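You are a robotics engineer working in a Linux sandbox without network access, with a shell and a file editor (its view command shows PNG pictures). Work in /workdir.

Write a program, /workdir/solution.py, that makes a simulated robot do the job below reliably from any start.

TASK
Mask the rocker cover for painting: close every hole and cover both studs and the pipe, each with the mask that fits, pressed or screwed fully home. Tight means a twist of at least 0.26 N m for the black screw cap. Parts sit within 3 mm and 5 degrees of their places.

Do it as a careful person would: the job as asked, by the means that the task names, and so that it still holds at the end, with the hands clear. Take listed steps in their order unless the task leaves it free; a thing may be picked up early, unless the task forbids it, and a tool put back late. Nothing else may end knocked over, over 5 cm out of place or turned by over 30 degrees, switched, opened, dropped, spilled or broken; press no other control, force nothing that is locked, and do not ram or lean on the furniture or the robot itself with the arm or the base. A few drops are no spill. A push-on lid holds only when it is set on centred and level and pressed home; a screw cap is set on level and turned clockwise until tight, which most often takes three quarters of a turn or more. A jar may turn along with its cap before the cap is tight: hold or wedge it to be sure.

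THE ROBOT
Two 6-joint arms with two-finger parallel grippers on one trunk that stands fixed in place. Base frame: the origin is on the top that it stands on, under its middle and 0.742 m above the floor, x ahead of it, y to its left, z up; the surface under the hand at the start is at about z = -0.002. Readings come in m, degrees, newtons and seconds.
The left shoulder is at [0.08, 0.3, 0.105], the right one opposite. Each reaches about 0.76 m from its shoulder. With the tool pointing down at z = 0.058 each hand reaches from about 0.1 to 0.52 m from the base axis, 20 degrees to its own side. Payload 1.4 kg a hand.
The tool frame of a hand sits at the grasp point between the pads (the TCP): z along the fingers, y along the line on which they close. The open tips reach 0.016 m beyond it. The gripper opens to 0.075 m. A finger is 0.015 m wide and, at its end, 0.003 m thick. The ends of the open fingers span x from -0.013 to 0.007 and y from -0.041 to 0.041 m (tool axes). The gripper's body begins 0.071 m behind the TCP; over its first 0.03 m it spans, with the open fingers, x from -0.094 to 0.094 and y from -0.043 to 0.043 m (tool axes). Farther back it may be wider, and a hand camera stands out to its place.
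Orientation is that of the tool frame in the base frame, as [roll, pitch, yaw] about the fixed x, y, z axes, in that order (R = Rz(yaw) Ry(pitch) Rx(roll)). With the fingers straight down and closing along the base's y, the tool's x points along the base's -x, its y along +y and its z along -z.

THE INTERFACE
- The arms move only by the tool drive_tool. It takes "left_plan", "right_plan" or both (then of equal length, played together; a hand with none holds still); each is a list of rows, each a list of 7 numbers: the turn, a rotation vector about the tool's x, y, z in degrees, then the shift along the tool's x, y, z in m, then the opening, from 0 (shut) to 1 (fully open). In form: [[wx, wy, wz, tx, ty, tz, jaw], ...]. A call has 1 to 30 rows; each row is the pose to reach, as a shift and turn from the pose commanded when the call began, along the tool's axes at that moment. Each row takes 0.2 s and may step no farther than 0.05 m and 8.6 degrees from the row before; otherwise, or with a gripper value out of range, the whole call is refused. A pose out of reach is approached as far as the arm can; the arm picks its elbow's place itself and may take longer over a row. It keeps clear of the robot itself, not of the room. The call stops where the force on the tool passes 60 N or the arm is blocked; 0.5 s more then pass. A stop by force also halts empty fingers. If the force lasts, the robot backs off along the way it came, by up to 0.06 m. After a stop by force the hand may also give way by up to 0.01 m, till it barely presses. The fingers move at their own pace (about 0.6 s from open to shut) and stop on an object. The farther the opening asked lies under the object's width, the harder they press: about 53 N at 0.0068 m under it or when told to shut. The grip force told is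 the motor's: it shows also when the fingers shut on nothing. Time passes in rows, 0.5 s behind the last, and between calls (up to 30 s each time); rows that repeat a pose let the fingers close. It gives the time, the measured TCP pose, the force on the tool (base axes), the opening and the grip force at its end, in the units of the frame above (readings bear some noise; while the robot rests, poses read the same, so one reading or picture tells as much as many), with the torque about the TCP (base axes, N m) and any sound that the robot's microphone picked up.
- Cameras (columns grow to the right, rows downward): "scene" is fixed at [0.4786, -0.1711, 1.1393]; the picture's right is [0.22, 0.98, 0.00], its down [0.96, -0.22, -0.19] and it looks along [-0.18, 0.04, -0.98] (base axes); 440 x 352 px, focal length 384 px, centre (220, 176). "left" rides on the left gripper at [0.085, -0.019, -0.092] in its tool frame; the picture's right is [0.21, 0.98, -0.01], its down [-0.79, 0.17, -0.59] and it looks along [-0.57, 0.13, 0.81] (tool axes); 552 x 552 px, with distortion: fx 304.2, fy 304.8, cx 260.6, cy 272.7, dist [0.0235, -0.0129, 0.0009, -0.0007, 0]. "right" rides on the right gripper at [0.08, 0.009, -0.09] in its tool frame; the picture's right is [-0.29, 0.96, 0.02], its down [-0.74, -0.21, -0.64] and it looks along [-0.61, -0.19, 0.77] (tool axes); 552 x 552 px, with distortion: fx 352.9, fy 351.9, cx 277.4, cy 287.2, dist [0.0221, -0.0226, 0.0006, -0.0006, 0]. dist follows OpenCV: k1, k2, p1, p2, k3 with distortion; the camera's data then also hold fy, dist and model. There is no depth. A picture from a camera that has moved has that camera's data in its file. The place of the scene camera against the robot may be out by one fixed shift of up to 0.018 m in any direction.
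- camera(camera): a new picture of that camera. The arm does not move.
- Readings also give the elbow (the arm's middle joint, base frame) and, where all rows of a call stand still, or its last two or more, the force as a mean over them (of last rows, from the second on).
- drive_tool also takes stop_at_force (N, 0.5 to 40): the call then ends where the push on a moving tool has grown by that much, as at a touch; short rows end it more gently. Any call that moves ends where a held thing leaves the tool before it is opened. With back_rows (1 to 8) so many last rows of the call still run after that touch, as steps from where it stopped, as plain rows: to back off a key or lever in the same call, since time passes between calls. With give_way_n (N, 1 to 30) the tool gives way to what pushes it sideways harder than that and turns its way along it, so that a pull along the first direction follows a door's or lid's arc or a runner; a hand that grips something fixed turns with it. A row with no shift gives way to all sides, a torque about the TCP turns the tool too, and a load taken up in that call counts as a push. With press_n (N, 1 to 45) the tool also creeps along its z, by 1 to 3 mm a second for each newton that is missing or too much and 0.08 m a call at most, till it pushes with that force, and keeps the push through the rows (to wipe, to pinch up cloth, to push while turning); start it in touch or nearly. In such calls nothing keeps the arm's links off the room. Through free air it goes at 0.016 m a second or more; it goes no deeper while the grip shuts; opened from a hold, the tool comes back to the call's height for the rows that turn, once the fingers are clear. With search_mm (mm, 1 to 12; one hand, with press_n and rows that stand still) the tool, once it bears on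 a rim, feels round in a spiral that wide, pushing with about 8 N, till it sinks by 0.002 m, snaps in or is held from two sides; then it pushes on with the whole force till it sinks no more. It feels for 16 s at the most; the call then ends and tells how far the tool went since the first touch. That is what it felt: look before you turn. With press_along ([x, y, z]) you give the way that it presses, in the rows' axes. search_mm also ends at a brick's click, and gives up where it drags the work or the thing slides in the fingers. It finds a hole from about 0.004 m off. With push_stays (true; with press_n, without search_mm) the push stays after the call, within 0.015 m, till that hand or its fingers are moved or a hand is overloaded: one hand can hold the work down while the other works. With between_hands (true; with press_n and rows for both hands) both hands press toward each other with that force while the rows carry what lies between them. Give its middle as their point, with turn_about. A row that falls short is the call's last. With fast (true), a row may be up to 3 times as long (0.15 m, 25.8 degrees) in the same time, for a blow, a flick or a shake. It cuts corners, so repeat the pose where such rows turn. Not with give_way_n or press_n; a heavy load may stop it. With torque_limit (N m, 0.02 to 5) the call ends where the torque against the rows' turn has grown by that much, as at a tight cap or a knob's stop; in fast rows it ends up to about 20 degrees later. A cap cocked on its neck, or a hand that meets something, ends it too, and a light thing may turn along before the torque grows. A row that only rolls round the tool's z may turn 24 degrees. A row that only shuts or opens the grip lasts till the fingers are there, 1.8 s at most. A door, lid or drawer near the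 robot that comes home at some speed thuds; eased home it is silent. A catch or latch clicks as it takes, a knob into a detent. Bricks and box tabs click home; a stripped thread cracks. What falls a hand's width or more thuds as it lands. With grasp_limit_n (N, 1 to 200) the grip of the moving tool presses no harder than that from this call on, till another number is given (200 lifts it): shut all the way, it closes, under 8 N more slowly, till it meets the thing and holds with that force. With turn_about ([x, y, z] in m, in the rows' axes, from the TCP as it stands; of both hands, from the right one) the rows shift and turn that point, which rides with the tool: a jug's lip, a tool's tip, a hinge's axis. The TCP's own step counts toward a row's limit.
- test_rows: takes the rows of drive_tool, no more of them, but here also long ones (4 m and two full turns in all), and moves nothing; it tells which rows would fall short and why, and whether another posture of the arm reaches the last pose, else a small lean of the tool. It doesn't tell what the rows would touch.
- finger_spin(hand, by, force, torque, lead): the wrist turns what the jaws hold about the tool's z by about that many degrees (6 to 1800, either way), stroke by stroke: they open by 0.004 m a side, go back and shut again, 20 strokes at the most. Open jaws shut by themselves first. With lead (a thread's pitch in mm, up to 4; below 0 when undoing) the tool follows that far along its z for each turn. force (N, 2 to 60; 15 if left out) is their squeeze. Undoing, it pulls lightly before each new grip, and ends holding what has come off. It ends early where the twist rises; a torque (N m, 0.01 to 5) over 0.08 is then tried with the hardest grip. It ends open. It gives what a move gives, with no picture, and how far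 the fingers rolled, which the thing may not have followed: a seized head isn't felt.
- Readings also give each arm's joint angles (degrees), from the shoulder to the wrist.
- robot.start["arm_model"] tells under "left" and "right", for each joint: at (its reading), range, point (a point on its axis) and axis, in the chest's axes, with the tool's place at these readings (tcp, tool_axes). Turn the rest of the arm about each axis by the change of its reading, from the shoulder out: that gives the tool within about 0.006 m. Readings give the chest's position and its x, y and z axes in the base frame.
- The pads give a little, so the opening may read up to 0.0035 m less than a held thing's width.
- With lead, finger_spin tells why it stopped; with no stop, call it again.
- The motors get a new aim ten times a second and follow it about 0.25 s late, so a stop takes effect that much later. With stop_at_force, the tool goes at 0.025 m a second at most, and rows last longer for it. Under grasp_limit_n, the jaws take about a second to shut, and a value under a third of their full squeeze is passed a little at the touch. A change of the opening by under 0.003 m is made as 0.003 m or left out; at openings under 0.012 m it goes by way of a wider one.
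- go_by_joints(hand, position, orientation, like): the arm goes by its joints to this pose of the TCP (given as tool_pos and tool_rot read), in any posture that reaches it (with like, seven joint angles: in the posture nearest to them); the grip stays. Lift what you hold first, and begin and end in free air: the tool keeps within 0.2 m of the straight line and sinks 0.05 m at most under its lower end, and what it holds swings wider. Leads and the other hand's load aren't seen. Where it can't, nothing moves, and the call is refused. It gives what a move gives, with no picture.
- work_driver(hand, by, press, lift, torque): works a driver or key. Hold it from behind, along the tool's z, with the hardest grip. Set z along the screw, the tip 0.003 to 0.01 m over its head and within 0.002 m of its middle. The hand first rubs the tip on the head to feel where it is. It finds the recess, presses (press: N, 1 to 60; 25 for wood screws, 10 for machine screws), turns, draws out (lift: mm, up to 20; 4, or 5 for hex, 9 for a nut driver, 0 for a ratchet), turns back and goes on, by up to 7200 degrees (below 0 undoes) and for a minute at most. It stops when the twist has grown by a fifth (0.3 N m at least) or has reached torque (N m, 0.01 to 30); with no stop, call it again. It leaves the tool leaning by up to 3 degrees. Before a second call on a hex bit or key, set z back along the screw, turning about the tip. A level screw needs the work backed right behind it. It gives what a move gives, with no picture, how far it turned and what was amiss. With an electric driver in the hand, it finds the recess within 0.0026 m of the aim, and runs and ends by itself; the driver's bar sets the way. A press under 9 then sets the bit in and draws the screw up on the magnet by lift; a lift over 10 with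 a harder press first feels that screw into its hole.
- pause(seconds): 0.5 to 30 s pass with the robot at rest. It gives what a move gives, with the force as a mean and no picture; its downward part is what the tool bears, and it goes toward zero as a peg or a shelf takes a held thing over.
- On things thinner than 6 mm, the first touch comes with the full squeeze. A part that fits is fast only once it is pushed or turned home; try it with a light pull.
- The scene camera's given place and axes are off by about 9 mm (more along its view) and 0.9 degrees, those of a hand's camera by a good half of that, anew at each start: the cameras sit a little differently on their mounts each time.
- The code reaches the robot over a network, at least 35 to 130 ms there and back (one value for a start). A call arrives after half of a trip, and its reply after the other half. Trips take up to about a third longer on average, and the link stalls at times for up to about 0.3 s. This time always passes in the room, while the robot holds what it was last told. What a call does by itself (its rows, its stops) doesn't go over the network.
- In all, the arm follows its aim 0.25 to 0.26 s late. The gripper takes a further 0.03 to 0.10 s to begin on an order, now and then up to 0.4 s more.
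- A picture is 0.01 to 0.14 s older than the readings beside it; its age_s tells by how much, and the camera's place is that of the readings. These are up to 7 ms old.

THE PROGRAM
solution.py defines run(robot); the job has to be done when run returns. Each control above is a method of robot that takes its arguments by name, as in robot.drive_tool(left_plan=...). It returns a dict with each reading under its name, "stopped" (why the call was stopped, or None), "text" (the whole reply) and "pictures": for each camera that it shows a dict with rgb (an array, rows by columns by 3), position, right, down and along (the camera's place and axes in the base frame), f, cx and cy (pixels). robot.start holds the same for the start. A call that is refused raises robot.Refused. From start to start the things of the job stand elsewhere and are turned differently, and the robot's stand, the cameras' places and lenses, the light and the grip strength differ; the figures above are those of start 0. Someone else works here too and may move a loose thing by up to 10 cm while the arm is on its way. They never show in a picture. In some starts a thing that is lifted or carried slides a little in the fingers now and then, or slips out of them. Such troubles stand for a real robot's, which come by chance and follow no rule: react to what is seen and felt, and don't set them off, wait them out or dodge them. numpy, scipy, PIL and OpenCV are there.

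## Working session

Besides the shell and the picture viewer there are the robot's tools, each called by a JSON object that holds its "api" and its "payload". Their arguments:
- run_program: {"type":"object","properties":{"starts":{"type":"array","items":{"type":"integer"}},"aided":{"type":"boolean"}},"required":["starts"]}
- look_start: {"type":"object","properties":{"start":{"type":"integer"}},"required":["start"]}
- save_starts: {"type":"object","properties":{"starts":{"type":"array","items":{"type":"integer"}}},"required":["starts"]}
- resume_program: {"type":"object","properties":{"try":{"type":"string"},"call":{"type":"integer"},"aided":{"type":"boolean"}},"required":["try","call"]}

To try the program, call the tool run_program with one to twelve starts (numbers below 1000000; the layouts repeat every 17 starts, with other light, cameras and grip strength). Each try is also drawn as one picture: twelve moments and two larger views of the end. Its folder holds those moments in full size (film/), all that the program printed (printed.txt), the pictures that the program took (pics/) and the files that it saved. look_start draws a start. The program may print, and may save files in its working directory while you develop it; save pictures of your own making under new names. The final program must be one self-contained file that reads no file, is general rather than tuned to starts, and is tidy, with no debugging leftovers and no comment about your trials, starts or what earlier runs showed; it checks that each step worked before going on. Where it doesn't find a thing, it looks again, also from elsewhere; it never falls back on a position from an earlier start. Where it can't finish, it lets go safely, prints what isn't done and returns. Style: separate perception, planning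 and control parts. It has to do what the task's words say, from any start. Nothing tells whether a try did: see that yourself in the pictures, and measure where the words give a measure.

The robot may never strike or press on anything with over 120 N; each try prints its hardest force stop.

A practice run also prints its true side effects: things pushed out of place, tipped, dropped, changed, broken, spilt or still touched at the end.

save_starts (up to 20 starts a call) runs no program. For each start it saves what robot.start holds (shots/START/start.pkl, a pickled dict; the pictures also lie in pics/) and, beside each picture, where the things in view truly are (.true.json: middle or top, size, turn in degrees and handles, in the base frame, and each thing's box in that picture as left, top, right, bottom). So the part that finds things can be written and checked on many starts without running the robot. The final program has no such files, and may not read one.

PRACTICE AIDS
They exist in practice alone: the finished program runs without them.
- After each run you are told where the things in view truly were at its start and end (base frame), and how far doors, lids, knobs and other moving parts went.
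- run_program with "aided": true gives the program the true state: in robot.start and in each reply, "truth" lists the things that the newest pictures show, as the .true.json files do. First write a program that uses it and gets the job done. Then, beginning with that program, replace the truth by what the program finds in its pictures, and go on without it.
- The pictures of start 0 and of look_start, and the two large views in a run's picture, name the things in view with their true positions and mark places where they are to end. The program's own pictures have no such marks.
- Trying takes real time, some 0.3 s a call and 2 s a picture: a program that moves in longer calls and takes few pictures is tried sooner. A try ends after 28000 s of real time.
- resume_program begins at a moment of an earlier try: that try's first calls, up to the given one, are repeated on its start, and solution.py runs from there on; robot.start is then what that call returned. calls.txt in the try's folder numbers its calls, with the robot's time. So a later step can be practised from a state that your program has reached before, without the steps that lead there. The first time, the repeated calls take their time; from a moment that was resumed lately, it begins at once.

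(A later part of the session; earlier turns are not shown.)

```bash
cd /workdir && cat src/27_bench.py src/30_planning.py src/35_grasps.py src/40_control.py
```

```text
# ======================================================================================
# Perception: what is where on the bench
# ======================================================================================

@dataclass(eq=False)
class Seat:
    kind: Kind
    mouth: np.ndarray
    is_taken: bool = False
    is_done: bool = False
    failures: int = 0

    @property
    def home(self):
        return self.mouth @ shift(z=-self.kind.depth)

    @property
    def point(self):
        return self.mouth[:3, 3]

    @property
    def head(self):
        """Middle of what shows of the mask when it is home."""
        return apply(self.home, np.vstack(self.kind.head)).mean(0)


@dataclass(eq=False)
class Mask:
    """A loose mask, or something of its colour."""
    kind: Kind
    point: np.ndarray
    floor: float
    doubt: float
    oddness: float
    pose: np.ndarray = None
    patches: list = field(default_factory=list)
    failures: int = 0

    def set_pose(self, pose):
        self.pose, self.point, self.doubt = pose, (pose @ shift(*self.kind.middle))[:3, 3], 1 * MM

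    @property
    def block(self):
        if self.pose is None:
            return column(self.point, 0.8 * self.kind.radius + self.doubt / 2, self.floor + self.kind.height)
        points = apply(self.pose, self.kind.points)
        return column(self.point, norm((points - self.point)[:, :2]).max(), points[:, 2].max())


class Bench:
    """The cover with its seats, the boards and the loose masks."""

    CELL = 2.5 * MM
    GRID = np.stack(np.meshgrid(np.arange(-0.1, 0.78, CELL), np.arange(-0.85, 0.85, CELL), 12 * MM), -1)[:, :, 0]

    def __init__(self, cover, scale, bases):
        self.cover, self.scale = cover, scale
        self.kinds = [kind.scaled(scale) for kind in KINDS]
        self.seats = [Seat(kind, self.on_cover(*mouth)) for kind, mouths in zip(self.kinds, SEATS) for mouth in mouths]
        self.stand = stand_blocks(bases)
        self.boards, self.masks = [], []

    def on_cover(self, x=0, y=0, z=0):
        return self.cover @ shift(*np.array([x, y, z]) * MM * self.scale)

    def sized_block(self, pose, *sizes):
        return block(pose, *np.array(sizes) * MM * self.scale)

    @property
    def surfaces(self):
        """Blocks on which a mask can rest."""
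        return ([self.sized_block(self.cover, 221, 102, 7), self.sized_block(self.cover, 184, 78, 53, 15)]
                + [self.sized_block(pose, 76, 86, 22) for pose, _ in self.boards] + self.stand[:2])

    def blocks(self, without=()):
        """All obstacles but the arms and the given masks and seats."""
        blocks = self.surfaces + self.stand[2:] + [self.sized_block(self.cover, 197, 93, 16)]
        blocks += [self.sized_block(self.on_cover(x, y), 30, 18, 22) for x in (-176, 176) for y in (-83, 83)]
        for seat in self.seats:
            if seat not in without:
                radius = norm(seat.kind.points[:, :2]).max()
                top = seat.home[2, 3] + seat.kind.height + 2 * MM if seat.is_taken else seat.point[2]
                blocks.append(column(seat.point, radius + 1 * MM, top))
        return blocks + [mask.block for mask in self.masks if mask not in without]

    def floor_under(self, point, margin=0.0):
        beside = block_distances(self.surfaces, point)[0]
        return np.max(np.array(self.surfaces)[:, 6], where=beside < margin, initial=0.0)

    def cover_grey(self, view):
        """Colour values of the cover's top in this view, or None if too little of it shows."""
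        spots = MM * self.scale * np.array(list(itertools.product(range(-165, 166, 10), range(-55, 56, 10), [52])))
        pixels = view.project(apply(self.cover, spots))
        pixels = pixels[view.shows(pixels)]
        return np.median(sample(colour_values(view), pixels[None])[0], 0) if len(pixels) > 12 else None

    def note_boards(self, view, rims):
        holes = BOARD_HOLES * self.scale
        beside = block_distances(self.surfaces[1:2], view.on_level(rims.mean(1), 55 * MM))[0][:, 0]
        rims, used = rims[beside > 10 * MM], set()
        for pose, pairing in match_pattern(view, rims, holes, 4 * MM, 0.06):
            found = set(pairing[pairing >= 0])
            if len(found) >= 3 and holes[pairing >= 0, 3].sum() > 24 * MM and not found & used:
                used |= found
                doubt = norm(pose[:3, 3] - view.eye) / len(found)
                same = [board for board in self.boards if norm((board[0] - pose)[:3, 3]) < 0.13]
                if all(doubt < other or norm((place - pose)[:3, 3]) > 25 * MM for place, other in same):
                    self.boards = [board for board in self.boards if norm((board[0] - pose)[:3, 3]) >= 0.13] + [(pose, doubt)]

    def blobs(self, view, colour):
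        """Middle and area of each spot of a colour that stands out on the bench."""
        pixels = view.project(self.GRID)
        shown = view.shows(pixels) & (unit(view.eye - self.GRID)[..., 2] > 0.4)
        values = sample(colour_values(view), pixels)
        strength = tint(values, colour, view.grey)
        signal, least = (4.5 - values[..., 2], 0.2) if colour == "black" else (strength, 0.1)
        levels = np.clip(128 + 80 * np.where(shown, signal, np.median(signal[shown]) if shown.any() else 0), 0, 255).astype(np.uint8)
        marked = shown & (strength > -0.03) & (levels > cv2.medianBlur(levels, 41) + 80 * least)
        size = 9 if colour == "black" else 2
        marked = cv2.morphologyEx(marked.astype(np.uint8), cv2.MORPH_OPEN, cv2.getStructuringElement(cv2.MORPH_ELLIPSE, (size, size)))
        count, labels = cv2.connectedComponents(marked)
        for label in range(1, count):
            points = self.GRID[labels == label]
            middle = points.mean(0)
            steepness = unit(view.eye - middle)[2]
            if norm(points - middle).max() * steepness < 50 * MM:
                is_cut = not shown[cv2.dilate((labels == label).astype(np.uint8), np.ones((3, 3))) > 0].all()
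                yield middle, len(points) * self.CELL ** 2 * steepness, strength[labels == label].max(), is_cut

    def sightings(self, view):
        """The loose masks that a view shows."""
        known = [seat.head for seat in self.seats if seat.is_taken]
        for colour in dict.fromkeys(kind.colour for kind in self.kinds):
            known = [seat.head for seat in self.seats if seat.is_taken and seat.kind.colour == colour]
            if colour == "yellow":
                known += [self.on_cover(*brass)[:3, 3] for brass in BRASS]
            if colour == "black":
                known += list(apply(self.cover, COVER_HOLES[:6, :3] * self.scale))
            for middle, area, strength, is_cut in self.blobs(view, colour):
                ray = unit(middle - view.eye)
                if any(norm(np.cross(point - view.eye, ray)) < 12 * MM for point in known):
                    continue
                for floor in sorted({surface[6] for surface in self.surfaces} | {0.0}, reverse=True):
                    point = view.eye + ray * (floor + 12 * MM - view.eye[2]) / ray[2]
                    if self.floor_under(point, 3 * MM) >= floor:
                        break
                distance = norm(point - view.eye)
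                area *= (distance / norm(middle - view.eye)) ** 2
                kind = min((kind for kind in self.kinds if kind.colour == colour), key=lambda kind: abs(np.log(area / kind.area)))
                if 0.2 < area / kind.area < 3.5:
                    doubt = 3 * MM + 0.008 * distance / -ray[2] + 10 * MM * is_cut
                    yield Mask(kind, point, floor, doubt, abs(np.log(area / kind.area)) + max(1 - strength / 0.15, 0))

    def note_masks(self, view):
        """Bring the list of loose masks up to date."""
        unseen = list(self.masks)
        for new in list(self.sightings(view)):
            alike = [mask for mask in self.masks if mask.kind.colour == new.kind.colour]
            old = min(alike, key=lambda mask: norm(mask.point - new.point), default=None)
            if old is None or norm(old.point - new.point) > 18 * MM + old.doubt + new.doubt:
                self.masks.append(new)
                continue
            if old in unseen:
                unseen.remove(old)
            if new.doubt < old.doubt:
                old.kind, old.point, old.floor, old.doubt, old.oddness = new.kind, new.point, new.floor, new.doubt, new.oddness
        for mask in unseen:
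            way = view.eye - mask.point
            ring = view.project(mask.point + np.c_[circle(12 * MM + mask.doubt, 8), np.zeros(8)])
            if norm(way) < 0.4 and unit(way)[2] > 0.6 and view.shows(ring).all() and in_sight(self.surfaces + self.stand, view.eye[None], mask.point, 5 * MM):
                self.masks.remove(mask)


# ======================================================================================
# Planning
# ======================================================================================

class Setback(Exception):
    """A step could not be planned or did not work."""


def link_balls(model, q):
    """Balls that fill upper arm and forearm."""
    frames = link_frames(model.true_joints(q))
    links = [np.array([(0, 0, z, 45 * MM) for z in np.linspace(*span, 5)]) for span in ((0.13, UPPER_ARM), (0.05, FOREARM))]
    return np.concatenate([moved_balls(model.base() @ frame, link) for frame, link in zip(frames, links)], -2)


@dataclass
class Space:
    """The room as one arm meets it: blocks, the other arm's balls and its own load's balls."""
    model: ArmModel
    blocks: list
    other: np.ndarray
    load: np.ndarray

    def hand(self, opening):
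        return np.vstack([hand_balls(opening, self.model.mount()[:3, 3]), self.load])

    def balls(self, q, opening):
        return np.concatenate([moved_balls(self.model.tool(q), self.hand(opening)), link_balls(self.model, q)], -2)

    def clearance(self, q, opening):
        """Least free gap round the arm in each of these postures."""
        if not len(q):
            return np.zeros(0)
        balls = self.balls(q, opening)
        gaps = (free_distance(self.blocks, balls) - balls[..., 3]).min(-1)
        gaps = np.minimum(gaps, ball_gaps(balls[:, :-10], balls[:, -10:-5]))
        return np.minimum(gaps, ball_gaps(balls, self.other)) if len(self.other) else gaps

    def route(self, start, goal, opening, random):
        """Postures that lead from start to goal through free air."""
        ends = self.clearance(np.array([start, goal]), opening) - 2 * MM

        def shortfall(postures):
            legs = [np.linspace(a, b, 2 + int(np.abs(b - a).max() / (2.5 * DEG))) for a, b in zip(postures, postures[1:])]
            path = np.vstack(legs)
            run = np.r_[0, np.cumsum(norm(np.diff(forward(path)[:, :3, 3], axis=0)))]
            wanted = np.minimum(np.minimum(ends[0] + 0.15 * run, ends[1] + 0.15 * (run[-1] - run)), ROUTE_MARGIN)
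            return (wanted - self.clearance(path, opening)).max()

        def detours():
            yield []
            for lift, shares in itertools.product((5, 10, 18, 30, 45), ((0.5,), (0.2, 0.8), (0.0, 1.0))):
                yield [start + (goal - start) * share - np.array([0, 0.7, 0.7, 0, 0, 0]) * lift * DEG for share in shares]
            for _ in range(60):
                yield [end + random.normal([0, -15, -15, 0, 0, 0], 20) * DEG for end in (start, goal)]

        best, least = None, np.inf
        for detour in detours():
            detour = [np.clip(q, np.maximum(JOINT_LOW, [-3, -3, 0.55, -3, -3, -3]), JOINT_HIGH) for q in detour]
            lack = shortfall([start, *detour, goal])
            if lack < least:
                best, least = [*detour, goal], lack
            if lack <= 0:
                break
        if least > ROUTE_MARGIN / 2:
            raise Setback("no free way")
        return best


ROUTE_MARGIN = 22 * MM
JOINT_MARGIN = 2.5 * DEG


def viewpoints(space, target, opening, random, distances, elevations, margin=25 * MM, count=1500):
    """Postures from which the hand's camera sees a point, clear of the fingers."""
    elevation, azimuth = random.uniform(*elevations, count) * DEG, random.uniform(0, 2 * np.pi, count)
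    cameras = (shift(*target) @ turn("z", azimuth) @ turn("y", np.pi / 2 + elevation)
               @ shift(z=-random.uniform(*distances, count)) @ turn("z", random.uniform(0, 2 * np.pi, count))
               @ turn("y", random.uniform(-12, 12, count) * DEG) @ turn("x", -random.uniform(20, 27, count) * DEG))
    q = space.model.joints(cameras @ inverse(space.model.mount()))
    q = q[(joint_room(q) > JOINT_MARGIN) & in_sight(space.blocks, cameras[:, :3, 3], target, 8 * MM)][:250]
    return q[space.clearance(q, opening) > margin]


def varied_tour(postures, start, count):
    """Some of the postures, as unlike each other as can be, in a short order."""
    chosen = []
    for _ in range(min(count, len(postures))):
        differences = (postures[:, None] - np.array(chosen or [postures.mean(0)])) * [2, 1, 1, 1, 1, 0.6]
        chosen.append(postures[norm(differences).min(1).argmax()])
    tour = [start]
    while chosen:
        tour.append(chosen.pop(norm(np.array(chosen) - tour[-1]).argmin()))
    return tour[1:]


FINGER_GAP = 7 * MM
APPROACH = 35 * MM
HOVER = 14 * MM
PRESS_FORCE = 42.0
PITCHES = np.arange(-40, 101, 10) * DEG
YAWS = np.arange(0, 360, 10) * DEG


@dataclass
class Grasps:
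    """Ways to grip a mask, with the tool's poses in the mask's frame. An index gives some or one."""
    pose: np.ndarray
    width: np.ndarray
    spin: np.ndarray
    pitch: np.ndarray
    from_top: np.ndarray
    cost: np.ndarray

    def __getitem__(self, index):
        return Grasps(*(values[index] for values in vars(self).values()))

    def priced(self, cost):
        """Those that stay possible with this further cost, cheapest first."""
        total = self.cost + cost
        return replace(self, cost=total)[np.argsort(total)[:np.isfinite(total).sum()]]

    @property
    def opening(self):
        return self.width + 2 * FINGER_GAP


def all_grasps(kind):
    rows = []
    for hold in kind.holds:
        for (spin, width), pitch in itertools.product(hold.widths, PITCHES):
            pose = shift(*hold.middle) @ turn("z", spin) @ turn("y", np.pi * hold.from_top - pitch) @ shift(*-PAD_MIDDLE)
            cost = 1.5 * pitch ** 2 if hold.from_top else 0.5 * (pitch - 80 * DEG) ** 2
            rows.append((pose, width, spin, pitch, hold.from_top, cost + 1.0 * (width > hold.widths[0][1])))
    return Grasps(*map(np.array, zip(*rows)))


def posture_cost(q):
    """Low for postures with room in all joints and the tool near upright; infinite if out of reach."""
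    room = joint_room(q)
    cost = 0.8 * np.exp(-np.maximum(room, 0) / (6 * DEG)) + 2 * (1 + np.cos(q[..., 1:4].sum(-1)) * np.cos(q[..., 4])) + 0.04 * q[..., 5] ** 2
    return np.where(room > JOINT_MARGIN, cost, np.inf)


def crowding_cost(gaps, least):
    return np.where(gaps > least, 2.5 * np.exp(-np.maximum(gaps, least) / (3 * MM)), np.inf)


def approach_cost(space, tools, starts, openings, least=0.5 * MM, limit=400):
    """Cost of moving straight from the starts to these tool poses; infinite where it can't be done."""
    q = space.model.joints(np.array([tools, starts]))
    cost = posture_cost(q).mean(0)
    cost[np.argsort(cost)[limit:]] = np.inf
    openings = np.broadcast_to(openings, cost.shape)
    for opening in np.unique(openings):
        gaps = np.full(len(cost), 1.0)
        for share in (0.0, 0.3, 1.0):
            live = np.isfinite(cost) & (openings == opening) & (gaps > least)
            gaps[live] = np.minimum(gaps[live], space.clearance((q[0] + share * (q[1] - q[0]))[live], opening))
        cost += crowding_cost(gaps, least)
    return cost


def pick_grasps(space, kind, pose):
    """The grasps by which this arm can take a resting mask."""
    grasps = all_grasps(kind)
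    grasps = grasps[(pose @ grasps.pose)[:, 2, 2] < -0.6]
    tools = pose @ grasps.pose
    return grasps.priced(approach_cost(space, tools, tools @ shift(z=-APPROACH), grasps.opening))


def press_aim(q, point, force):
    """Commanded angles at which the soft joints stay in posture q while a point of the tool presses down."""
    return q - force * jacobian(q, point)[2] / JOINT_STIFFNESS


def seating(space, seat, held, opening):
    """Cost and home pose of the best way to seat a mask that sits at `held` in the tool frame."""
    homes = seat.home @ turn("z", YAWS[:1] if seat.kind.is_keyed else YAWS)
    tools = homes @ inverse(held)
    cost = approach_cost(space, tools, shift(z=seat.kind.depth + HOVER) @ tools, opening, limit=12)
    for best in np.argsort(cost)[:np.isfinite(cost).sum()]:
        if joint_room(press_aim(space.model.joints(tools[best]), held[:3, 3], 0.8 * PRESS_FORCE)) > 0:
            return cost[best], homes[best]
    return np.inf, None


def seating_costs(space, seat, grasps):
    """Cost of seating a mask with each of these grasps."""
    costs = {}
    keys = list(zip(grasps.from_top, grasps.pitch, grasps.spin * (not seat.kind.is_round)))
    for index, key in enumerate(keys):
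        if key[0] and key not in costs:
            costs[key] = seating(space, seat, inverse(grasps.pose[index]), grasps.opening[index])[0]
    return np.array([costs.get(key, np.inf) for key in keys])


def handover(giver, taker, held, width, grasps, random):
    """Pose in the air at which one arm can pass a mask to the other, and the grasp to take it by."""
    givers_hand = moved_balls(inverse(held), hand_balls(width + FINGER_GAP, giver.model.mount()[:3, 3]))
    takers_hand = hand_balls(grasps.opening.min(), taker.model.mount()[:3, 3])
    grasps = grasps.priced(2 * crowding_cost(ball_gaps(moved_balls(grasps.pose, takers_hand), givers_hand) - 2 * MM, 0.0))[:80]
    count = 1500
    places = random.uniform([0.2, -0.12, 0.1], [0.4, 0.12, 0.17], (count, 3))
    outward = np.arctan2(*(places - giver.model.base()[:3, 3]).T[1::-1])
    swing, lean, roll = random.uniform([-50, 10, -115], [50, 80, 115], (count, 3)).T * DEG
    tools = shift(*places.T) @ turn("z", outward) @ turn("y", np.pi - lean) @ turn("x", swing) @ turn("z", roll)
    giving = approach_cost(giver, tools, tools @ shift(z=-APPROACH), width + 2 * FINGER_GAP, 20 * MM, count) + 8 * places[:, 2]
    poses, giving = (tools @ held)[np.isfinite(giving)], giving[np.isfinite(giving)]
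    tools = poses[:, None] @ grasps.pose
    cost = giving[:, None] + grasps.cost + np.maximum(*(posture_cost(taker.model.joints(tools @ shift(z=-back))) for back in (0, APPROACH)))
    for i, j in zip(*np.unravel_index(np.argsort(cost, axis=None)[:min(60, np.isfinite(cost).sum())], cost.shape)):
        q = taker.model.joints(tools[i, j] @ shift(z=-APPROACH))
        beside = replace(taker, other=giver.balls(giver.model.joints(poses[i] @ inverse(held)), width))
        if beside.clearance(q[None], grasps.opening[j]) > 10 * MM:
            return poses[i], grasps[j]
    raise Setback("no way to hand it over")


# ======================================================================================
# Control
# ======================================================================================

class Stopped(Setback):
    """The robot ended a move early."""


class Arm:
    """Drives one arm. It keeps count of the commanded joint angles, since the soft joints
    rest short of them, and learns by how much they do so in each direction."""

    ROW_SHIFT, ROW_TURN, ROWS_PER_CALL = 45 * MM, 8 * DEG, 21
    SETTLING_ROWS = 3

    def __init__(self, robot, readings, hand):
        self.robot, self.readings, self.hand = robot, readings, hand
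        self.root = ARM_ROOTS[hand]
        self.model = ArmModel(self.root, inverse(self.read_pose) @ reported_pose(self.picture()))
        self.aim, self.jaw = self.q, self.opening
        self.play = np.outer([-1, 1], [0.35, 1.1, 0.8, 0.6, 0.8, 0.75]) * DEG
        self.correction = np.eye(4)
        self.load = self.held = None

    # Readings

    def reading(self, name):
        return np.array(self.readings[f"{self.hand}_{name}"], float)

    @property
    def read_pose(self):
        rotation = Rotation.from_euler("xyz", self.reading("tool_rot"), degrees=True)
        return to_pose(np.r_[self.reading("tool_pos"), rotation.as_rotvec()])

    @property
    def q(self):
        return solve_joints(inverse(self.root) @ self.read_pose)

    @property
    def opening(self):
        return float(self.reading("opening"))

    @property
    def tool(self):
        """The tool's true pose, as far as it is known."""
        return self.model.tool(self.q, self.aim - self.q) @ self.correction

    def joints(self, tool):
        return self.model.joints(tool @ inverse(self.correction), self.aim - self.q)

    def picture(self):
        return self.robot.camera(camera=self.hand)["pictures"][self.hand]

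    # Moves

    def command(self, aims, pace=1.0, rest=SETTLING_ROWS, **options):
        """Send the commanded angles through these postures; returns what the robot said."""
        rows = [self.aim]
        for aim in aims:
            if not np.isfinite(aim).all():
                raise Setback("out of reach")
            aim = np.clip(aim, JOINT_LOW, JOINT_HIGH)
            poses = forward(np.linspace(rows[-1], aim, 21))
            steps = to_twist(inverse(poses[:-1]) @ poses[1:]) * 20 / pace
            count = max(norm(steps[:, :3]).max() / self.ROW_SHIFT, norm(steps[:, 3:]).max() / self.ROW_TURN)
            rows += list(np.linspace(rows[-1], aim, int(count) + 2)[1:])
        rows, said = rows[1:] + rows[-1:] * rest, ""
        for first in range(0, len(rows), self.ROWS_PER_CALL):
            batch = np.array(rows[first:first + self.ROWS_PER_CALL])
            twists = to_twist(inverse(forward(self.aim)) @ forward(batch))
            plan = np.c_[twists[:, 3:] / DEG, twists[:, :3], np.full(len(batch), min(self.jaw / FULL_OPENING, 1.0))]
            reply = self.robot.drive_tool(**{f"{self.hand}_plan": plan.tolist()}, **options)
            self.readings.update(reply)
            self.aim, said = batch[-1], said + reply["text"]
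            if reply["stopped"]:
                self.regain_aim()
                raise Stopped(reply["stopped"])
        return said

    def regain_aim(self):
        """After a stop the commanded pose is unknown: command the present one anew."""
        self.aim = self.q
        try:
            self.readings.update(self.robot.go_by_joints(
                hand=self.hand, position=self.reading("tool_pos").tolist(),
                orientation=self.reading("tool_rot").tolist(), like=self.reading("joint angles").tolist()))
        except self.robot.Refused as refusal:
            print(f"The {self.hand} arm keeps its aim: {refusal}")

    def led(self, goal):
        """Commanded angles that bring the joints to `goal` in spite of their play."""
        change = goal - self.q
        return np.where(np.abs(change) < 0.04 * DEG, self.aim, goal + np.where(change > 0, self.play[1], self.play[0]))

    def travel(self, postures, pace=1.0):
        """Go through postures in free air and come to rest in the last."""
        before = ([self.q] + list(postures))[-2]
        lead = np.where(postures[-1] > before, self.play[1], self.play[0])
        self.command([q + lead for q in postures[:-1]] + [postures[-1] + lead if len(postures) > 1 else self.led(postures[0])], pace)
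        moved = np.outer([-1, 1], self.q - before) > 0.15 * DEG
        self.play = np.where(moved, np.clip(self.aim - self.q, -2.5 * DEG, 2.5 * DEG), self.play)

    def reach(self, tool, tolerance=np.inf, pace=0.5):
        """Move to a near pose, and again while the tool is farther from it than the tolerance."""
        for _ in range(3):
            self.travel([self.joints(tool)], pace)
            if norm((self.tool - tool)[:3, 3]) < tolerance:
                break

    def trim(self, point, target, axis, tolerance):
        """Bring a point of the tool onto a line by the two light wrist joints; returns the miss."""
        across = np.linalg.svd(axis[None])[2][1:]
        for attempt in range(6):
            miss = across @ (target - apply(self.tool, point[None])[0])
            if norm(miss) < tolerance or attempt == 5:
                return norm(miss)
            change = np.zeros(6)
            change[3:5] = np.linalg.lstsq(across @ jacobian(self.q, point)[:3, 3:5], miss, rcond=0.1)[0]
            slack = np.sign(change) * np.maximum(0.3 * DEG - np.sign(change) * (self.aim - self.q), 0)
            self.command([self.aim + (0.9 * change + slack) * (np.abs(change) > 2.5 * tolerance)], rest=1)

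    def set_jaw(self, opening, **options):
        self.jaw = opening
        return self.command([], rest=5, **options)
```

```bash
cd /workdir && cat src/50_task.py src/55_job.py solution.py dev/lab.py dev/build.sh dev/mont.py dev/old.py
```

```text
# ======================================================================================
# The job
# ======================================================================================

class Cell:
    """Both arms and the cameras: moves clear of what is known, and looks that add to it."""

    def __init__(self, robot):
        self.robot, self.random = robot, np.random.default_rng(0)
        readings = dict(robot.start)
        self.arms = [Arm(robot, readings, hand) for hand in HANDS]
        self.calibration = self.bench = self.scene_pose = None
        self.rough_blocks = [block(shift(0.33), 0.14, 0.48, 0.08), block(shift(0.3), 0.45, 0.85, 0.05)]
        self.greys = {}

    def other(self, arm):
        return self.arms[arm is self.arms[0]]

    # Moving

    def space(self, arm, without=(), alone=False):
        blocks = self.bench.blocks(without) if self.bench else self.rough_blocks + stand_blocks(ARM_ROOTS.values())
        load = np.zeros((0, 4)) if arm.load is None or alone else moved_balls(arm.held, arm.load.balls)
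        other = self.other(arm)
        return Space(arm.model, blocks, [] if alone else self.space(other, alone=True).balls(other.q, other.opening), load)

    def go(self, arm, q):
        """Travel to a posture; the other arm makes way if it must."""
        opening, other = max(arm.jaw, arm.opening), self.other(arm)
        arm.correction = np.eye(4)
        space = self.space(arm)
        if other.load is None and ball_gaps(space.balls(np.linspace(arm.q, q, 12)[3:], opening), space.other).min() < 25 * MM:
            self.park(other)
        arm.travel(self.space(arm).route(arm.q, q, opening, self.random))

    def park(self, arm, outward=20):
        q = np.array([-outward * INWARD[arm.hand], -20, 88, 70, 0, 0]) * DEG
        if np.abs(q - arm.q).max() > 5 * DEG:
            arm.correction = np.eye(4)
            arm.travel(self.space(arm).route(arm.q, q, max(arm.jaw, arm.opening), self.random))

    def go_viewing(self, arm, point, distances=(0.16, 0.26), elevations=(38, 65), without=(), suits=None):
        """Travel to the nearest posture that shows a point."""
        other = self.other(arm)
        space = self.space(arm, without, alone=other.load is None)
        for stretch in (0.0, 0.1, 0.3):
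            q = viewpoints(space, point, max(arm.jaw, arm.opening), self.random, np.add(distances, [0, stretch]),
                           np.minimum(np.add(elevations, [0, 100 * stretch]), 88))
            eyes = (arm.model.tool(q) @ arm.model.mount())[:, :3, 3]
            cost = np.abs(q - arm.q) @ [1, 1, 1, 0.5, 0.5, 0.5] + 10 * norm(eyes - point)
            cost += np.where(self.space(arm, alone=True).clearance(q, arm.jaw) > 15 * MM, 0, np.inf)
            if suits and len(q):
                cost += suits(eyes)
            if np.isfinite(cost).any():
                return self.go(arm, q[cost.argmin()])
        raise Setback("no place to look from")

    # Looking

    def hide_arm(self, view, arm, border):
        solids = [apply(arm.tool, solid) for solid in gripper_solids(arm.opening)]
        if norm(view.eye - (arm.tool @ arm.model.mount())[:3, 3]) > 0.03:
            ball = lathe((550, -850), (1000, 0), (550, 850), count=8)
            solids += [centre[:3] + ball * centre[3] for centre in self.space(arm, alone=True).balls(arm.q, arm.opening)[-15:]]
        view.hide([solid for solid in solids if (apply(inverse(view.pose), solid)[:, 2] > 0.01).all()], border)

    def sight_cover(self, view, rims):
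        """Lines of sight to the cover's holes in a view whose pose is only roughly known."""
        for pose, pairing in match_pattern(view, rims, COVER_HOLES * self.calibration.scale, 12 * MM, 0.25):
            misfit = to_twist(inverse(self.calibration.cover) @ pose)
            if np.sum(pairing >= 0) >= 3 and norm(misfit[:2]) < 0.1 and abs(misfit[5]) < 15 * DEG:
                sights = sight_holes(view, rims, self.calibration.holes, pairing, pose_spread(20, 4 if view.eye[2] < 0.6 else 0.9))
                return sights if np.isfinite(sights[:, 0]).sum() >= 4 else None
        return None

    def take_in(self, camera, view, rims):
        grey = self.bench.cover_grey(view)
        if grey is not None:
            self.greys.setdefault(camera, []).append(grey[:2])
            view.grey[2] = grey[2]
        view.grey[:2] = np.median(self.greys.get(camera, [view.grey[:2]]), 0)
        if all(arm.load is None for arm in self.arms):
            self.bench.note_boards(view, rims)
            self.bench.note_masks(view)
        return view

    def look(self, arm):
        """A picture from a hand. The cover's open holes in it tell where the hand truly is."""
        view, calibration = View(arm.picture()), self.calibration
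        view.pose = arm.tool @ arm.model.mount()
        for each in self.arms:
            self.hide_arm(view, each, 3)
        rims, holes = find_rims(view), calibration.holes
        if len(rims):
            centres, suits = rims_on_levels(view, rims, holes)
            misses = np.where(suits, norm(centres - holes[:, :3]), np.inf)
            sights = sight_holes(view, rims, holes, np.where(misses.min(0) < 7 * MM, misses.argmin(0), -1), pose_spread(1.2, 0.25))
            if np.isfinite(sights).any():
                calibration.add_view(arm.hand, arm.q, arm.aim - arm.q, view, sights)
                calibration.fit_arm(arm.hand)
                arm.correction = inverse(arm.model.tool(arm.q, arm.aim - arm.q)) @ view.pose @ inverse(arm.model.mount())
                view.slack = 0.3 * MM
        return self.take_in(arm.hand, view, rims)

    def look_over_scene(self):
        view = View(self.robot.camera(camera="scene")["pictures"]["scene"])
        if self.scene_pose is None and self.sight_cover(view, find_rims(view)) is not None:
            self.scene_pose = view.pose
        if self.scene_pose is not None:
            view.pose = self.scene_pose
        for arm in self.arms:
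            self.hide_arm(view, arm, 3)
        return self.take_in("scene", view, find_rims(view))

    # Getting to know the place

    def find_cover(self):
        def views():
            for outward in (80, 20, 130):
                for arm in self.arms:
                    self.park(arm, outward)
                yield View(self.robot.camera(camera="scene")["pictures"]["scene"])
            for side, arm in itertools.product((0.1, 0.25, 0.0, 0.18, 0.35), self.arms):
                self.go_viewing(arm, np.array([0.33, -side * INWARD[arm.hand], 0.1]), (0.27, 0.35), (50, 85))
                yield View(arm.picture())

        for view in views():
            for pose, pairing in match_pattern(view, find_rims(view), COVER_HOLES, 9 * MM, 0.2)[:1]:
                if np.sum(pairing >= 0) >= 5 and pairing[4:8].max() >= 0:
                    return pose
        raise Setback("the rocker cover is not to be seen")

    def calibrate(self):
        """Look at the cover from many postures to learn the arms' errors and the size of the things."""
        cover = self.find_cover()
        self.rough_blocks[0] = block(cover, 0.21, 0.1, 0.08)
        calibration = self.calibration = Calibration({arm.hand: arm.model for arm in self.arms}, cover, 1.0)
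        taken = []
        for arm in self.arms:
            arm.jaw, views = FULL_OPENING, []
            middle = cover[:3, 3] + [0, -0.02 * INWARD[arm.hand], 0.09]
            for count in (11, 5, 5, 5):
                if len(calibration.records[arm.hand]) < 9:
                    postures = viewpoints(self.space(arm), middle, arm.jaw, self.random, (0.17, 0.3), (35, 85), 35 * MM)
                    for q in varied_tour(postures, arm.q, count):
                        self.go(arm, q)
                        views.append(View(arm.picture()))
                        sights = self.sight_cover(views[-1], find_rims(views[-1]))
                        if sights is not None:
                            calibration.add_view(arm.hand, arm.q, arm.aim - arm.q, views[-1], sights)
                            taken.append((arm, arm.q, views[-1]))
            tips = (FINGER_APEX + [0, arm.opening / 2, 0]) * [[1, -1, 1], [1, 1, 1]]
            lines = apply(inverse(arm.model.mount()), np.stack([tips, tips - 0.02 * UP], 1))
            pixels = find_fingertips(views, views[0].to_pixels(lines))
            if pixels is not None:
                calibration.fingertips[arm.hand] = tips, views[0].to_local(pixels)[:, :2]
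            self.park(arm, 80)
        calibration.fit_all()
        self.bench = Bench(cover, calibration.scale, [arm.model.base() for arm in self.arms])
        self.look_over_scene()
        for arm, q, view in taken:
            view.pose = arm.model.tool(q) @ arm.model.mount()
            view.hide([apply(arm.model.tool(q), solid) for solid in gripper_solids(arm.opening)], 6)
            self.hide_arm(view, self.other(arm), 3)
            self.take_in(arm.hand, view, find_rims(view))


class Job:
    def __init__(self, cell):
        self.cell, self.bench = cell, cell.bench

    # Finding out how a mask lies

    def examine(self, arm, mask, anew=True):
        """Fit the mask's pose to a new picture and to the last ones of it."""
        view = self.cell.look(arm)
        kinds = [kind for kind in self.bench.kinds if kind.colour == mask.kind.colour] if anew else [mask.kind]
        patch = Patch(view, max(kinds, key=lambda kind: kind.radius), mask.point, 10 * MM + mask.doubt)
        if len(patch.pixels) * patch.pixel_size ** 2 < 0.25 * min(kind.area for kind in kinds):
            self.forget(mask)
            raise Setback("it is not where it was")
        for earlier in mask.patches:
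            earlier.slack = 1.5 * MM
        patch.slack = 0.2 * MM
        mask.patches = mask.patches[-1:] + [patch]
        turns = None if anew else [shift(*-mask.pose[:3, 3]) @ mask.pose]
        fits = [(*fit_resting(kind, mask.patches, mask.floor, turns), kind) for kind in kinds]
        pose, overlap, mask.kind = max(fits, key=lambda fit: fit[1])
        mask.set_pose(pose)
        if mask not in self.bench.masks:
            self.bench.masks.append(mask)
        trace("examine", self, mask.kind, pose, overlap, mask.patches)  # DEV
        return overlap

    def forget(self, mask):
        self.bench.masks = [each for each in self.bench.masks if each is not mask]

    def measure_held(self, arm, witness=None):
        """Find anew how the mask sits in the fingers."""
        views = [self.cell.look(each) for each in (arm, witness) if each]
        expected = arm.tool @ arm.held
        patches = [Patch(view, arm.load, apply(expected, arm.load.middle[None])[0], 4 * MM) for view in views]
        patches[-1].slack, patches[0].slack = max(view.slack for view in views), 0.05 * MM
        prior = near_to(expected, arm.tool @ shift(*PAD_MIDDLE), np.r_[np.array([1.5, 0.7, 1.5]) * MM, np.array([2, 6, 3]) * DEG])
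        pose, overlap = fit_pose(arm.load.solids, patches, expected, prior)
        trace("held", self, arm.load, pose, overlap, patches, prior(pose) * [1.5, 0.7, 1.5, 2, 6, 3])  # DEV
        arm.held = inverse(arm.tool) @ pose

    # Planning a mask's way

    def open_seats(self, kind):
        return [seat for seat in self.bench.seats if seat.kind is kind and not seat.is_taken]

    def seat_bias(self, arm, seat):
        """Each arm leaves to the other the seats that lie on the other's side."""
        return 8 * INWARD[arm.hand] * (seat.point[1] - self.bench.cover[1, 3]) + seat.failures

    def finishing_costs(self, arm, kind, grasps, without=()):
        costs = [seating_costs(self.cell.space(arm, (seat, *without), alone=True), seat, grasps) + self.seat_bias(arm, seat)
                 for seat in self.open_seats(kind)]
        return np.min(costs, 0)

    def taking_grasps(self, arm, kind, without=()):
        grasps = all_grasps(kind)
        grasps = grasps[grasps.from_top & (grasps.pitch < 45 * DEG)]
        return grasps.priced(self.finishing_costs(arm, kind, grasps, without))

    def plan_pick(self, mask, pose):
        """Cost, arm and grasp of the best way to take a mask at this pose."""
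        options = []
        for arm in self.cell.arms:
            grasps = pick_grasps(self.cell.space(arm, (mask,), alone=True), mask.kind, pose)
            if len(grasps.cost):
                further = np.minimum(self.finishing_costs(arm, mask.kind, grasps, (mask,)), 20.0)
                if not grasps.from_top.all():
                    further[~grasps.from_top] = 3 + np.min(self.taking_grasps(self.cell.other(arm), mask.kind, (mask,)).cost, initial=17.0)
                grasp = grasps.priced(further)[0]
                options.append((grasp.cost, arm, grasp))
        return min(options, key=lambda option: option[0], default=(np.inf, None, None))

    # Handling

    def close_on(self, arm, kind, pose, grasp):
        """From in front of a mask, move the fingers round it and grip."""
        tool = pose @ grasp.pose
        pad = apply(tool, PAD_MIDDLE[None])[0]
        arm.reach(tool @ shift(z=-15 * MM))
        arm.trim(PAD_MIDDLE, pad, tool[:3, 2], 1.5 * MM)
        arm.reach(tool, 1.8 * MM)
        arm.trim(PAD_MIDDLE, pad, tool[:3, 2], 0.8 * MM)
        held = inverse(arm.tool) @ pose
        off = apply(inverse(arm.tool), pad[None])[0] - PAD_MIDDLE
        arm.set_jaw(0.0)
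        trace("grip", off / MM, grasp.width / MM, arm.opening / MM, arm.reading("gripper_force"))  # DEV
        if not -5 * MM < arm.opening - grasp.width < 2 * MM:
            arm.set_jaw(grasp.opening)
            arm.reach(tool @ shift(z=-APPROACH))
            raise Setback("the fingers did not close on it as planned")
        arm.load, arm.held = kind, shift(y=-off[1]) @ held

    def rise(self, arm, height):
        """Lift the tool, upright if it can and else leaning back."""
        tool = arm.tool
        for lean in (0, 4, 8, 14):
            axis = np.cross(unit(tool[:3, 3] - arm.model.base()[:3, 3]), UP)
            goal = shift(z=height) @ turned_about(tool, tool[:3, 3], axis * lean * DEG)
            if joint_room(arm.joints(goal)) > 0:
                break
        arm.reach(goal)

    def pick(self, mask):
        cell = self.cell
        arm = min(cell.arms, key=lambda arm: abs(norm((mask.point - arm.model.base()[:3, 3])[:2]) - 0.25))
        arm.jaw, mask.patches = FULL_OPENING, []
        cell.go_viewing(arm, mask.point, without=(mask,))
        self.examine(arm, mask)
        for _ in range(4):
            planned = mask.pose
            cost, arm, grasp = self.plan_pick(mask, planned)
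            if arm is None:
                raise Setback("no way to grip it")
            trace("plan", arm.hand, cost, grasp.from_top, grasp.pitch / DEG, arm.model.joints(planned @ grasp.pose) / DEG)  # DEV
            arm.jaw = max(grasp.opening, 55 * MM)
            cell.go(arm, arm.model.joints(planned @ grasp.pose @ shift(z=-APPROACH)))
            overlap = self.examine(arm, mask)
            pose = nearest_alike(mask.kind, mask.pose, planned)
            change = to_twist(inverse(planned @ grasp.pose) @ pose @ grasp.pose)
            if overlap > 0.7 and norm(change[:3]) < 8 * MM and norm(change[3:]) < 6 * DEG and joint_room(arm.joints(pose @ grasp.pose @ shift(z=-15 * MM))) > 1 * DEG:
                arm.jaw = grasp.opening
                self.close_on(arm, mask.kind, pose, grasp)
                self.forget(mask)
                self.rise(arm, 45 * MM)
                self.measure_held(arm)
                return arm, grasp
        raise Setback("its pose stays unclear")

    def hand_over(self, giver):
        cell, kind = self.cell, giver.load
        taker = cell.other(giver)
        pose, grasp = handover(cell.space(giver, alone=True), cell.space(taker, alone=True), giver.held, giver.opening,
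                               self.taking_grasps(taker, kind), cell.random)
        cell.go(giver, giver.model.joints(pose @ inverse(giver.held)))
        taker.jaw = 50 * MM
        cell.go(taker, taker.model.joints(pose @ grasp.pose @ shift(z=-APPROACH)))
        trace("handover", pose[:3, 3], giver.q / DEG, taker.q / DEG, grasp.pitch / DEG)  # DEV
        self.measure_held(giver, taker)
        expected = giver.tool @ giver.held
        patch = Patch(cell.look(taker), kind, apply(expected, kind.middle[None])[0], 5 * MM)
        patch.slack = 0.05 * MM
        seen, overlap = fit_pose(kind.solids, [patch], expected, near_to(expected, expected, pose_spread(1.5, 0.5)))
        trace("offered", self, kind, seen, overlap, [patch], (seen - expected)[:3, 3] / MM)  # DEV
        taker.jaw = grasp.opening
        self.close_on(taker, kind, nearest_alike(kind, seen, pose), grasp)
        giver.load = None
        giver.set_jaw(giver.opening + 2 * FINGER_GAP)
        giver.reach(giver.tool @ shift(z=-APPROACH))
        taker.reach(taker.tool @ shift(z=-20 * MM))
        self.measure_held(taker)
        return taker

    def bring_over_seat(self, arm):
        cell = self.cell
        options = [(*seating(cell.space(arm, (seat,), alone=True), seat, arm.held, arm.opening + 2 * FINGER_GAP), seat)
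                   for seat in self.open_seats(arm.load)]
        _, home, seat = min(options, key=lambda option: option[0] + self.seat_bias(arm, option[2]))
        if home is None:
            raise Setback("no seat is in reach")
        cell.go(arm, arm.model.joints(shift(z=seat.kind.depth + HOVER) @ home @ inverse(arm.held)))
        return seat, home

    def call_witness(self, arm, point):
        """Have the other hand's camera look at a point under this hand, from the side."""
        witness = self.cell.other(arm)
        balls = self.cell.space(arm, alone=True).balls(arm.q, arm.opening)
        own = unit((arm.tool @ arm.model.mount())[:3, 3] - point)

        def suits(eyes):
            ways = unit(eyes - point)
            lines = point + ways[:, None] * np.arange(0.03, 0.25, 0.01)[:, None]
            gaps = ball_gaps(np.concatenate([lines, np.zeros(lines.shape[:2] + (1,))], 2), balls)
            return np.where(gaps > 8 * MM, 3 * (ways @ own) ** 2, np.inf)

        witness.jaw = FULL_OPENING
        self.cell.go_viewing(witness, point, (0.17, 0.3), (20, 40), self.bench.seats, suits)
        return witness


def nearest_alike(kind, pose, reference):
    """The pose that looks the same as this one and is turned least against the reference."""
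    spins = [0] if kind.is_keyed else np.arange(0, 360, 1 if kind.is_round else 180)
    poses = pose @ turn("z", np.array(spins) * DEG)
    return poses[(poses[:, :3, :3] * reference[:3, :3]).sum((1, 2)).argmax()]


import sys; sys.path.insert(0,'/workdir/dev')
from lab import *
def insert(J,R,arm):
    seat,home=J.bring_over_seat(arm); k=arm.load; w=J.call_witness(arm,seat.point+[0,0,.015]); J.measure_held(arm); J.measure_held(arm,w); home=nearest_alike(k,home,arm.tool@arm.held)
    trace('seat',seat.point/MM,arm.q/DEG)
    def st(tag,said=''):
        P=arm.tool@arm.held; trace(tag,'tip',(P[:3,3]-seat.point)/MM,'tilt',P[:2,2]/DEG,'F',arm.reading('contact_force'),heard(said))
    def tr():
        t=true_thing(R,k.name,seat.point); trace('  true',t.get('centre'),t.get('tilt'),t.get('yaw'))
    at=lambda z:shift(z=k.depth+z)@home@inverse(arm.held)
    arm.reach(at(.005)); arm.trim(arm.held[:3,3],seat.point,UP,.4*MM); st('hover'); J.measure_held(arm,w); st('seen'); tr(); arm.trim(arm.held[:3,3],seat.point,UP,.4*MM); st('trim')
    arm.reach(at(-.004)); st('in4'); arm.reach(at(-k.depth)); st('in'); J.measure_held(arm,w); st('seen'); tr()
    if k.is_screwed:
        for n in range(3):
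            r=R.finger_spin(hand=arm.hand,by=360,force=25,torque=0.4,lead=2.0); arm.readings.update(r); st('spin',r['text']); J.cell.look(w); tr()
        arm.regain_aim()
    else:
      for F in (5,10,15,20,27,34,42):
        said=arm.command([press_aim(arm.joints(at(-k.depth)),arm.held[:3,3],F)],.4); st(f'F{F}',said); w.picture(); tr()
      arm.command([arm.joints(at(-k.depth))]); st('rest')
    seat.is_taken=True; arm.load=None; arm.set_jaw(arm.opening+.016); J.rise(arm,.035); V=[J.cell.look(a) for a in (arm,w)]; tr()
    P=[Patch(v,k,seat.head,.005) for v in V]; pose,ov=fit_pose(k.head,P,home,near_to(home,home,pose_spread(3,5))); trace('seated',J,k,pose,ov,P,(pose-home)[:3,3]/MM)
def run(robot):
    R=Log(robot); T=Tracer(R)
    try:
        C=Cell(R); C.calibrate(); J=Job(C); B=C.bench; trace('scale',B.scale*100,[(p[:2,3].round(3),round(d,2)) for p,d in B.boards],C.greys['scene'])
        for m in B.masks: trace('mask',m.kind.name,m.point/MM,m.doubt/MM,m.oddness)
        for kind in [B.kinds[i] for i in (4,0,1,2,5,3)]:
            try:
                m=min([m for m in B.masks if m.kind is kind],key=lambda m:m.oddness+5*abs(m.point[0]-.33)); arm,g=J.pick(m)
                if not g.from_top: arm=J.hand_over(arm)
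                insert(J,R,arm)
            except Exception as e:
                trace('FAIL',traceback.format_exc()[-700:])
                for a in C.arms:
                    if a.load: a.load=None; a.set_jaw(.05)
                if not isinstance(e,Setback): break
    finally: T.close()
# development helpers: a logging robot and a small stand-in for the task layer
import sys,pickle,time,json; sys.path.insert(0,'/workdir/dev')
from core import *
np.set_printoptions(precision=2,suppress=True,linewidth=200)
class Log:
    def __init__(s,robot): s.robot=robot; s.log=[('start',{},robot.start)]; s.Refused=robot.Refused; s.start=robot.start; s.tag=None; s.truth=robot.start.get('truth')
    def __getattr__(s,n):
        f=getattr(s.robot,n)
        def g(**k):
            r=f(**k); r['tag']=s.tag; s.log.append((n,k,r))
            if r.get('truth'): s.truth=r['truth']
            return r
        return g
    def save(s): pickle.dump(s.log,open('log.pkl','wb'))
def overlay(view,solids,pose,size=200,text='',patch=None,zoom=0.75):
    P=outline(view,solids,pose)[1]; c=(P.min(0)+P.max(0))/2; z=size/2*zoom/max(abs(P-c).max(),5); M=np.c_[np.eye(2)*z,size/2-z*c]
    im=(255*(view.rgb[...,::-1]/255.)**0.7).astype('u1'); im[view.hidden>0]=im[view.hidden>0]*0.8+np.array([40,0,40])
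    if patch is not None: im=np.dstack([patch.likeness*255,patch.likeness*255,patch.blob*255]).astype('u1')
    im=cv2.warpAffine(im,M,(size,size),flags=cv2.INTER_CUBIC)
    for q in (P-c)*z+size/2: im[int(round(q[1])),int(round(q[0]))]=(255,255,255) if patch is None else (0,0,255)
    cv2.putText(im,text,(1,11),0,.38,(0,0,0),2); cv2.putText(im,text,(1,11),0,.38,(255,255,255)); return im
from mont import montage
import traceback,copy,os
class Tracer:
    "writes trace.txt, fits.pkl and sheets of the fits"
    def __init__(s,R): s.R=R; s.f=open('trace.txt','w'); s.ims=[]; s.fits=[]; s.t0=time.time(); TRACE[0]=s
    def now(s): return next(r['t'] for _,_,r in s.R.log[::-1] if 't' in r)
    def __call__(s,tag,*a):
        if a and isinstance(a[0],Job):
            job,kind,pose,ov,patches=a[:5]; n=len(s.fits); solids=kind.head if tag=='seated' else kind.solids
            s.fits.append((tag,kind,pose,ov,[(p.view,p.slack) for p in patches],[(m.tool,m.held,m.opening,m.load is not None) for m in job.cell.arms]))
            for p in patches:
                try: s.ims.append(overlay(p.view,solids,pose,175,f'{n} {tag} {ov:.2f}',zoom=.6))
                except Exception: pass
            a=(f'#{n}',kind.name.split()[0],(pose@shift(*kind.middle))[:3,3]/MM,'tilt',np.arccos(np.clip(pose[2,2],-1,1))/DEG,'ov',ov)+a[5:]
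        print(f'[{len(s.R.log)-1} t{s.now():.0f} r{time.time()-s.t0:.0f}]',tag,*[np.round(x,1) if isinstance(x,np.ndarray) and x.ndim else round(float(x),2) if isinstance(x,(float,np.floating,np.ndarray)) else x for x in a],file=s.f,flush=True)
    def close(s):
        pickle.dump(s.fits,open('fits.pkl','wb'))
        for i in range(0,len(s.ims),48): montage(s.ims[i:i+48],8,f'fits{i//48}.png')
        pickle.dump([(n,k,{a:b for a,b in r.items() if a!='pictures'}) for n,k,r in s.R.log],open('log.pkl','wb'))
def heard(text): return [l for l in text.split('\n') if not l.startswith(('t:','left_','right_','chest'))]
def true_thing(R,name,near):
    T=[t for t in R.truth if t['name']==name]
    return min(T,key=lambda t:norm(np.subtract(t['centre'],near))) if T else {}
#!/bin/sh
# build.sh            -> dev/core.py (for experiments)
# build.sh final      -> also solution.py, without the DEV lines
cd /workdir; cat src/*.py > dev/core.py
if [ "$1" = final ]; then grep -v '# DEV$' dev/core.py > solution.py; fi
import sys,cv2,numpy as np
def montage(ims,cols,out,size=None):
    if size: ims=[cv2.resize(i,(size,int(size*i.shape[0]/i.shape[1])),interpolation=cv2.INTER_AREA if size<i.shape[1] else cv2.INTER_CUBIC) for i in ims]
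    H=max(i.shape[0] for i in ims);W=max(i.shape[1] for i in ims);rows=-(-len(ims)//cols)
    o=np.zeros((H*rows,W*cols,3),np.uint8)
    for n,i in enumerate(ims): o[n//cols*H:n//cols*H+i.shape[0],n%cols*W:n%cols*W+i.shape[1]]=i
    cv2.imwrite(out,o)
if __name__=='__main__':
    montage([cv2.imread(f) for f in sys.argv[3:]],int(sys.argv[1]),'/workdir/tmp/a.png',int(sys.argv[2]))
# views of the early probe runs with the new code
import sys,pickle,json,os,time; sys.path.insert(0,'/workdir/dev')
from core import *; import vis; from mont import montage
np.set_printoptions(precision=2,suppress=True,linewidth=200)
ROOT={'left':shift(.06,.3,.105),'right':shift(.06,-.3,.105)}
def rpose(r,h):
    T=shift(*r[h+'_tool_pos']); T[:3,:3]=Rotation.from_euler('xyz',r[h+'_tool_rot'],degrees=True).as_matrix(); return T
def load(run):
    st,V=vis.views(run); t=[t for t in json.load(open(f'/workdir/shots/{run.split("start")[1]}/pics/000_scene.true.json'))['things'] if t['name']=='rocker cover'][0]; k=t['size'][0]/0.39
    models={h:ArmModel(ROOT[h],inverse(rpose(st,h))@reported_pose(st['pictures'][h])) for h in HANDS}
    C=Calibration(models,shift(*t['centre'][:2])@turn('z',t['yaw']*DEG),k*1.01); out={h:[] for h in HANDS}
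    for v in V:
        h=v['cam']
        if h=='scene': continue
        w=View(v['pic']); q=solve_joints(inverse(ROOT[h])@w.pose@inverse(models[h].given_mount)); w.q=q; w.lead=v['tag'][2]-q; rims=find_rims(w)
        P=[p for p in match_pattern(w,rims,COVER_HOLES*C.scale,12*MM,0.25) if (abs(to_twist(inverse(C.cover)@p[0]))<[.08,.08,1,1,1,.25]).all()]
        if not P or (P[0][1]>=0).sum()<3: continue
        s=sight_holes(w,rims,C.holes,P[0][1],pose_spread(20,4)); w.s=s
        if np.isfinite(s[:,0]).sum()>=4: C.add_view(h,q,w.lead,w,s); out[h].append(w)
    return C,out,k
def truth(s):
    "things of start s, filled up from the other starts of its layout"
    out=[]
    for n in [s]*(s<80)+[a for a in range(s%17,80,17) if a!=s]:
        for c in ('scene','left','right'):
            for t in json.load(open(f'/workdir/shots/{n}/pics/000_{c}.true.json'))['things']:
                if not any(o['name']==t['name'] and norm(np.subtract(o['centre'],t['centre'])[:2])<0.03 for o in out): out.append(t)
    return out
```

View /workdir/start0/pics/000_scene.png

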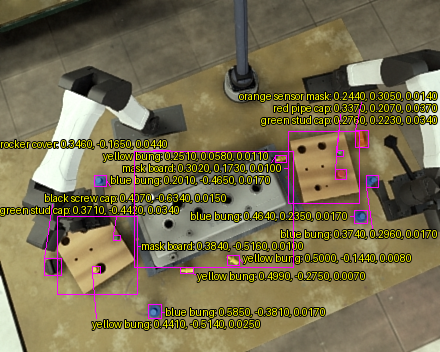

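{"api": "run_program", "payload": {"starts": [6], "aided": true}}

```text
start 6: the program ran to its end; ended at 110 s after 58 calls; force stops 0; side effects: none; picture: runs/014_start6/film.png
truly, at the start (base frame, m): blue bung middle [0.099, -0.139, 0.012], turned -95.0 degrees; blue bung middle [0.122, -0.22, 0.012], turned -128.0 degrees; blue bung middle [0.147, 0.176, 0.012], turned -73.0 degrees; blue bung middle [0.472, 0.263, 0.012], turned -87.0 degrees; yellow bung middle [0.366, -0.431, 0.003], turned -135.0 degrees; yellow bung middle [0.292, 0.467, 0.003], turned 117.0 degrees; yellow bung middle [0.209, -0.351, 0.003], turned -166.0 degrees; yellow bung middle [0.341, 0.255, 0.003], turned -11.0 degrees; green stud cap middle [0.324, -0.285, 0.027], turned -61.0 degrees; green stud cap middle [0.333, 0.374, 0.027], turned 145.0 degrees; red pipe cap middle [0.364, 0.401, 0.03], turned -25.0 degrees; black screw cap middle [0.45, -0.406, 0.01], turned 119.0 degrees; orange sensor mask middle [0.523, 0.175, 0.009], turned -129.0 degrees; mask board middle [0.329, 0.347, 0.006], turned 92.0 degrees; mask board middle [0.325, -0.348, 0.006], turned 95.0 degrees; rocker cover middle [0.32, -0.012, 0.036], turned 90.0 degrees
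truly, at the end (base frame, m): blue bung middle [0.099, -0.139, 0.012], turned -95.0 degrees; blue bung middle [0.122, -0.22, 0.012], turned -128.0 degrees; blue bung middle [0.147, 0.176, 0.012], turned -73.0 degrees; blue bung middle [0.472, 0.263, 0.012], turned -87.0 degrees; yellow bung middle [0.292, 0.467, 0.003], turned 117.0 degrees; yellow bung middle [0.209, -0.351, 0.003], turned -166.0 degrees; yellow bung middle [0.341, 0.255, 0.003], turned -11.0 degrees; red pipe cap middle [0.364, 0.401, 0.03], turned -25.0 degrees; black screw cap middle [0.45, -0.406, 0.01], turned 119.0 degrees; orange sensor mask middle [0.523, 0.175, 0.009], turned -129.0 degrees; mask board middle [0.329, 0.347, 0.006], turned 92.0 degrees; rocker cover middle [0.32, -0.012, 0.036], turned 90.0 degrees; mask board middle [0.325, -0.348, 0.006], turned 95.0 degrees
```

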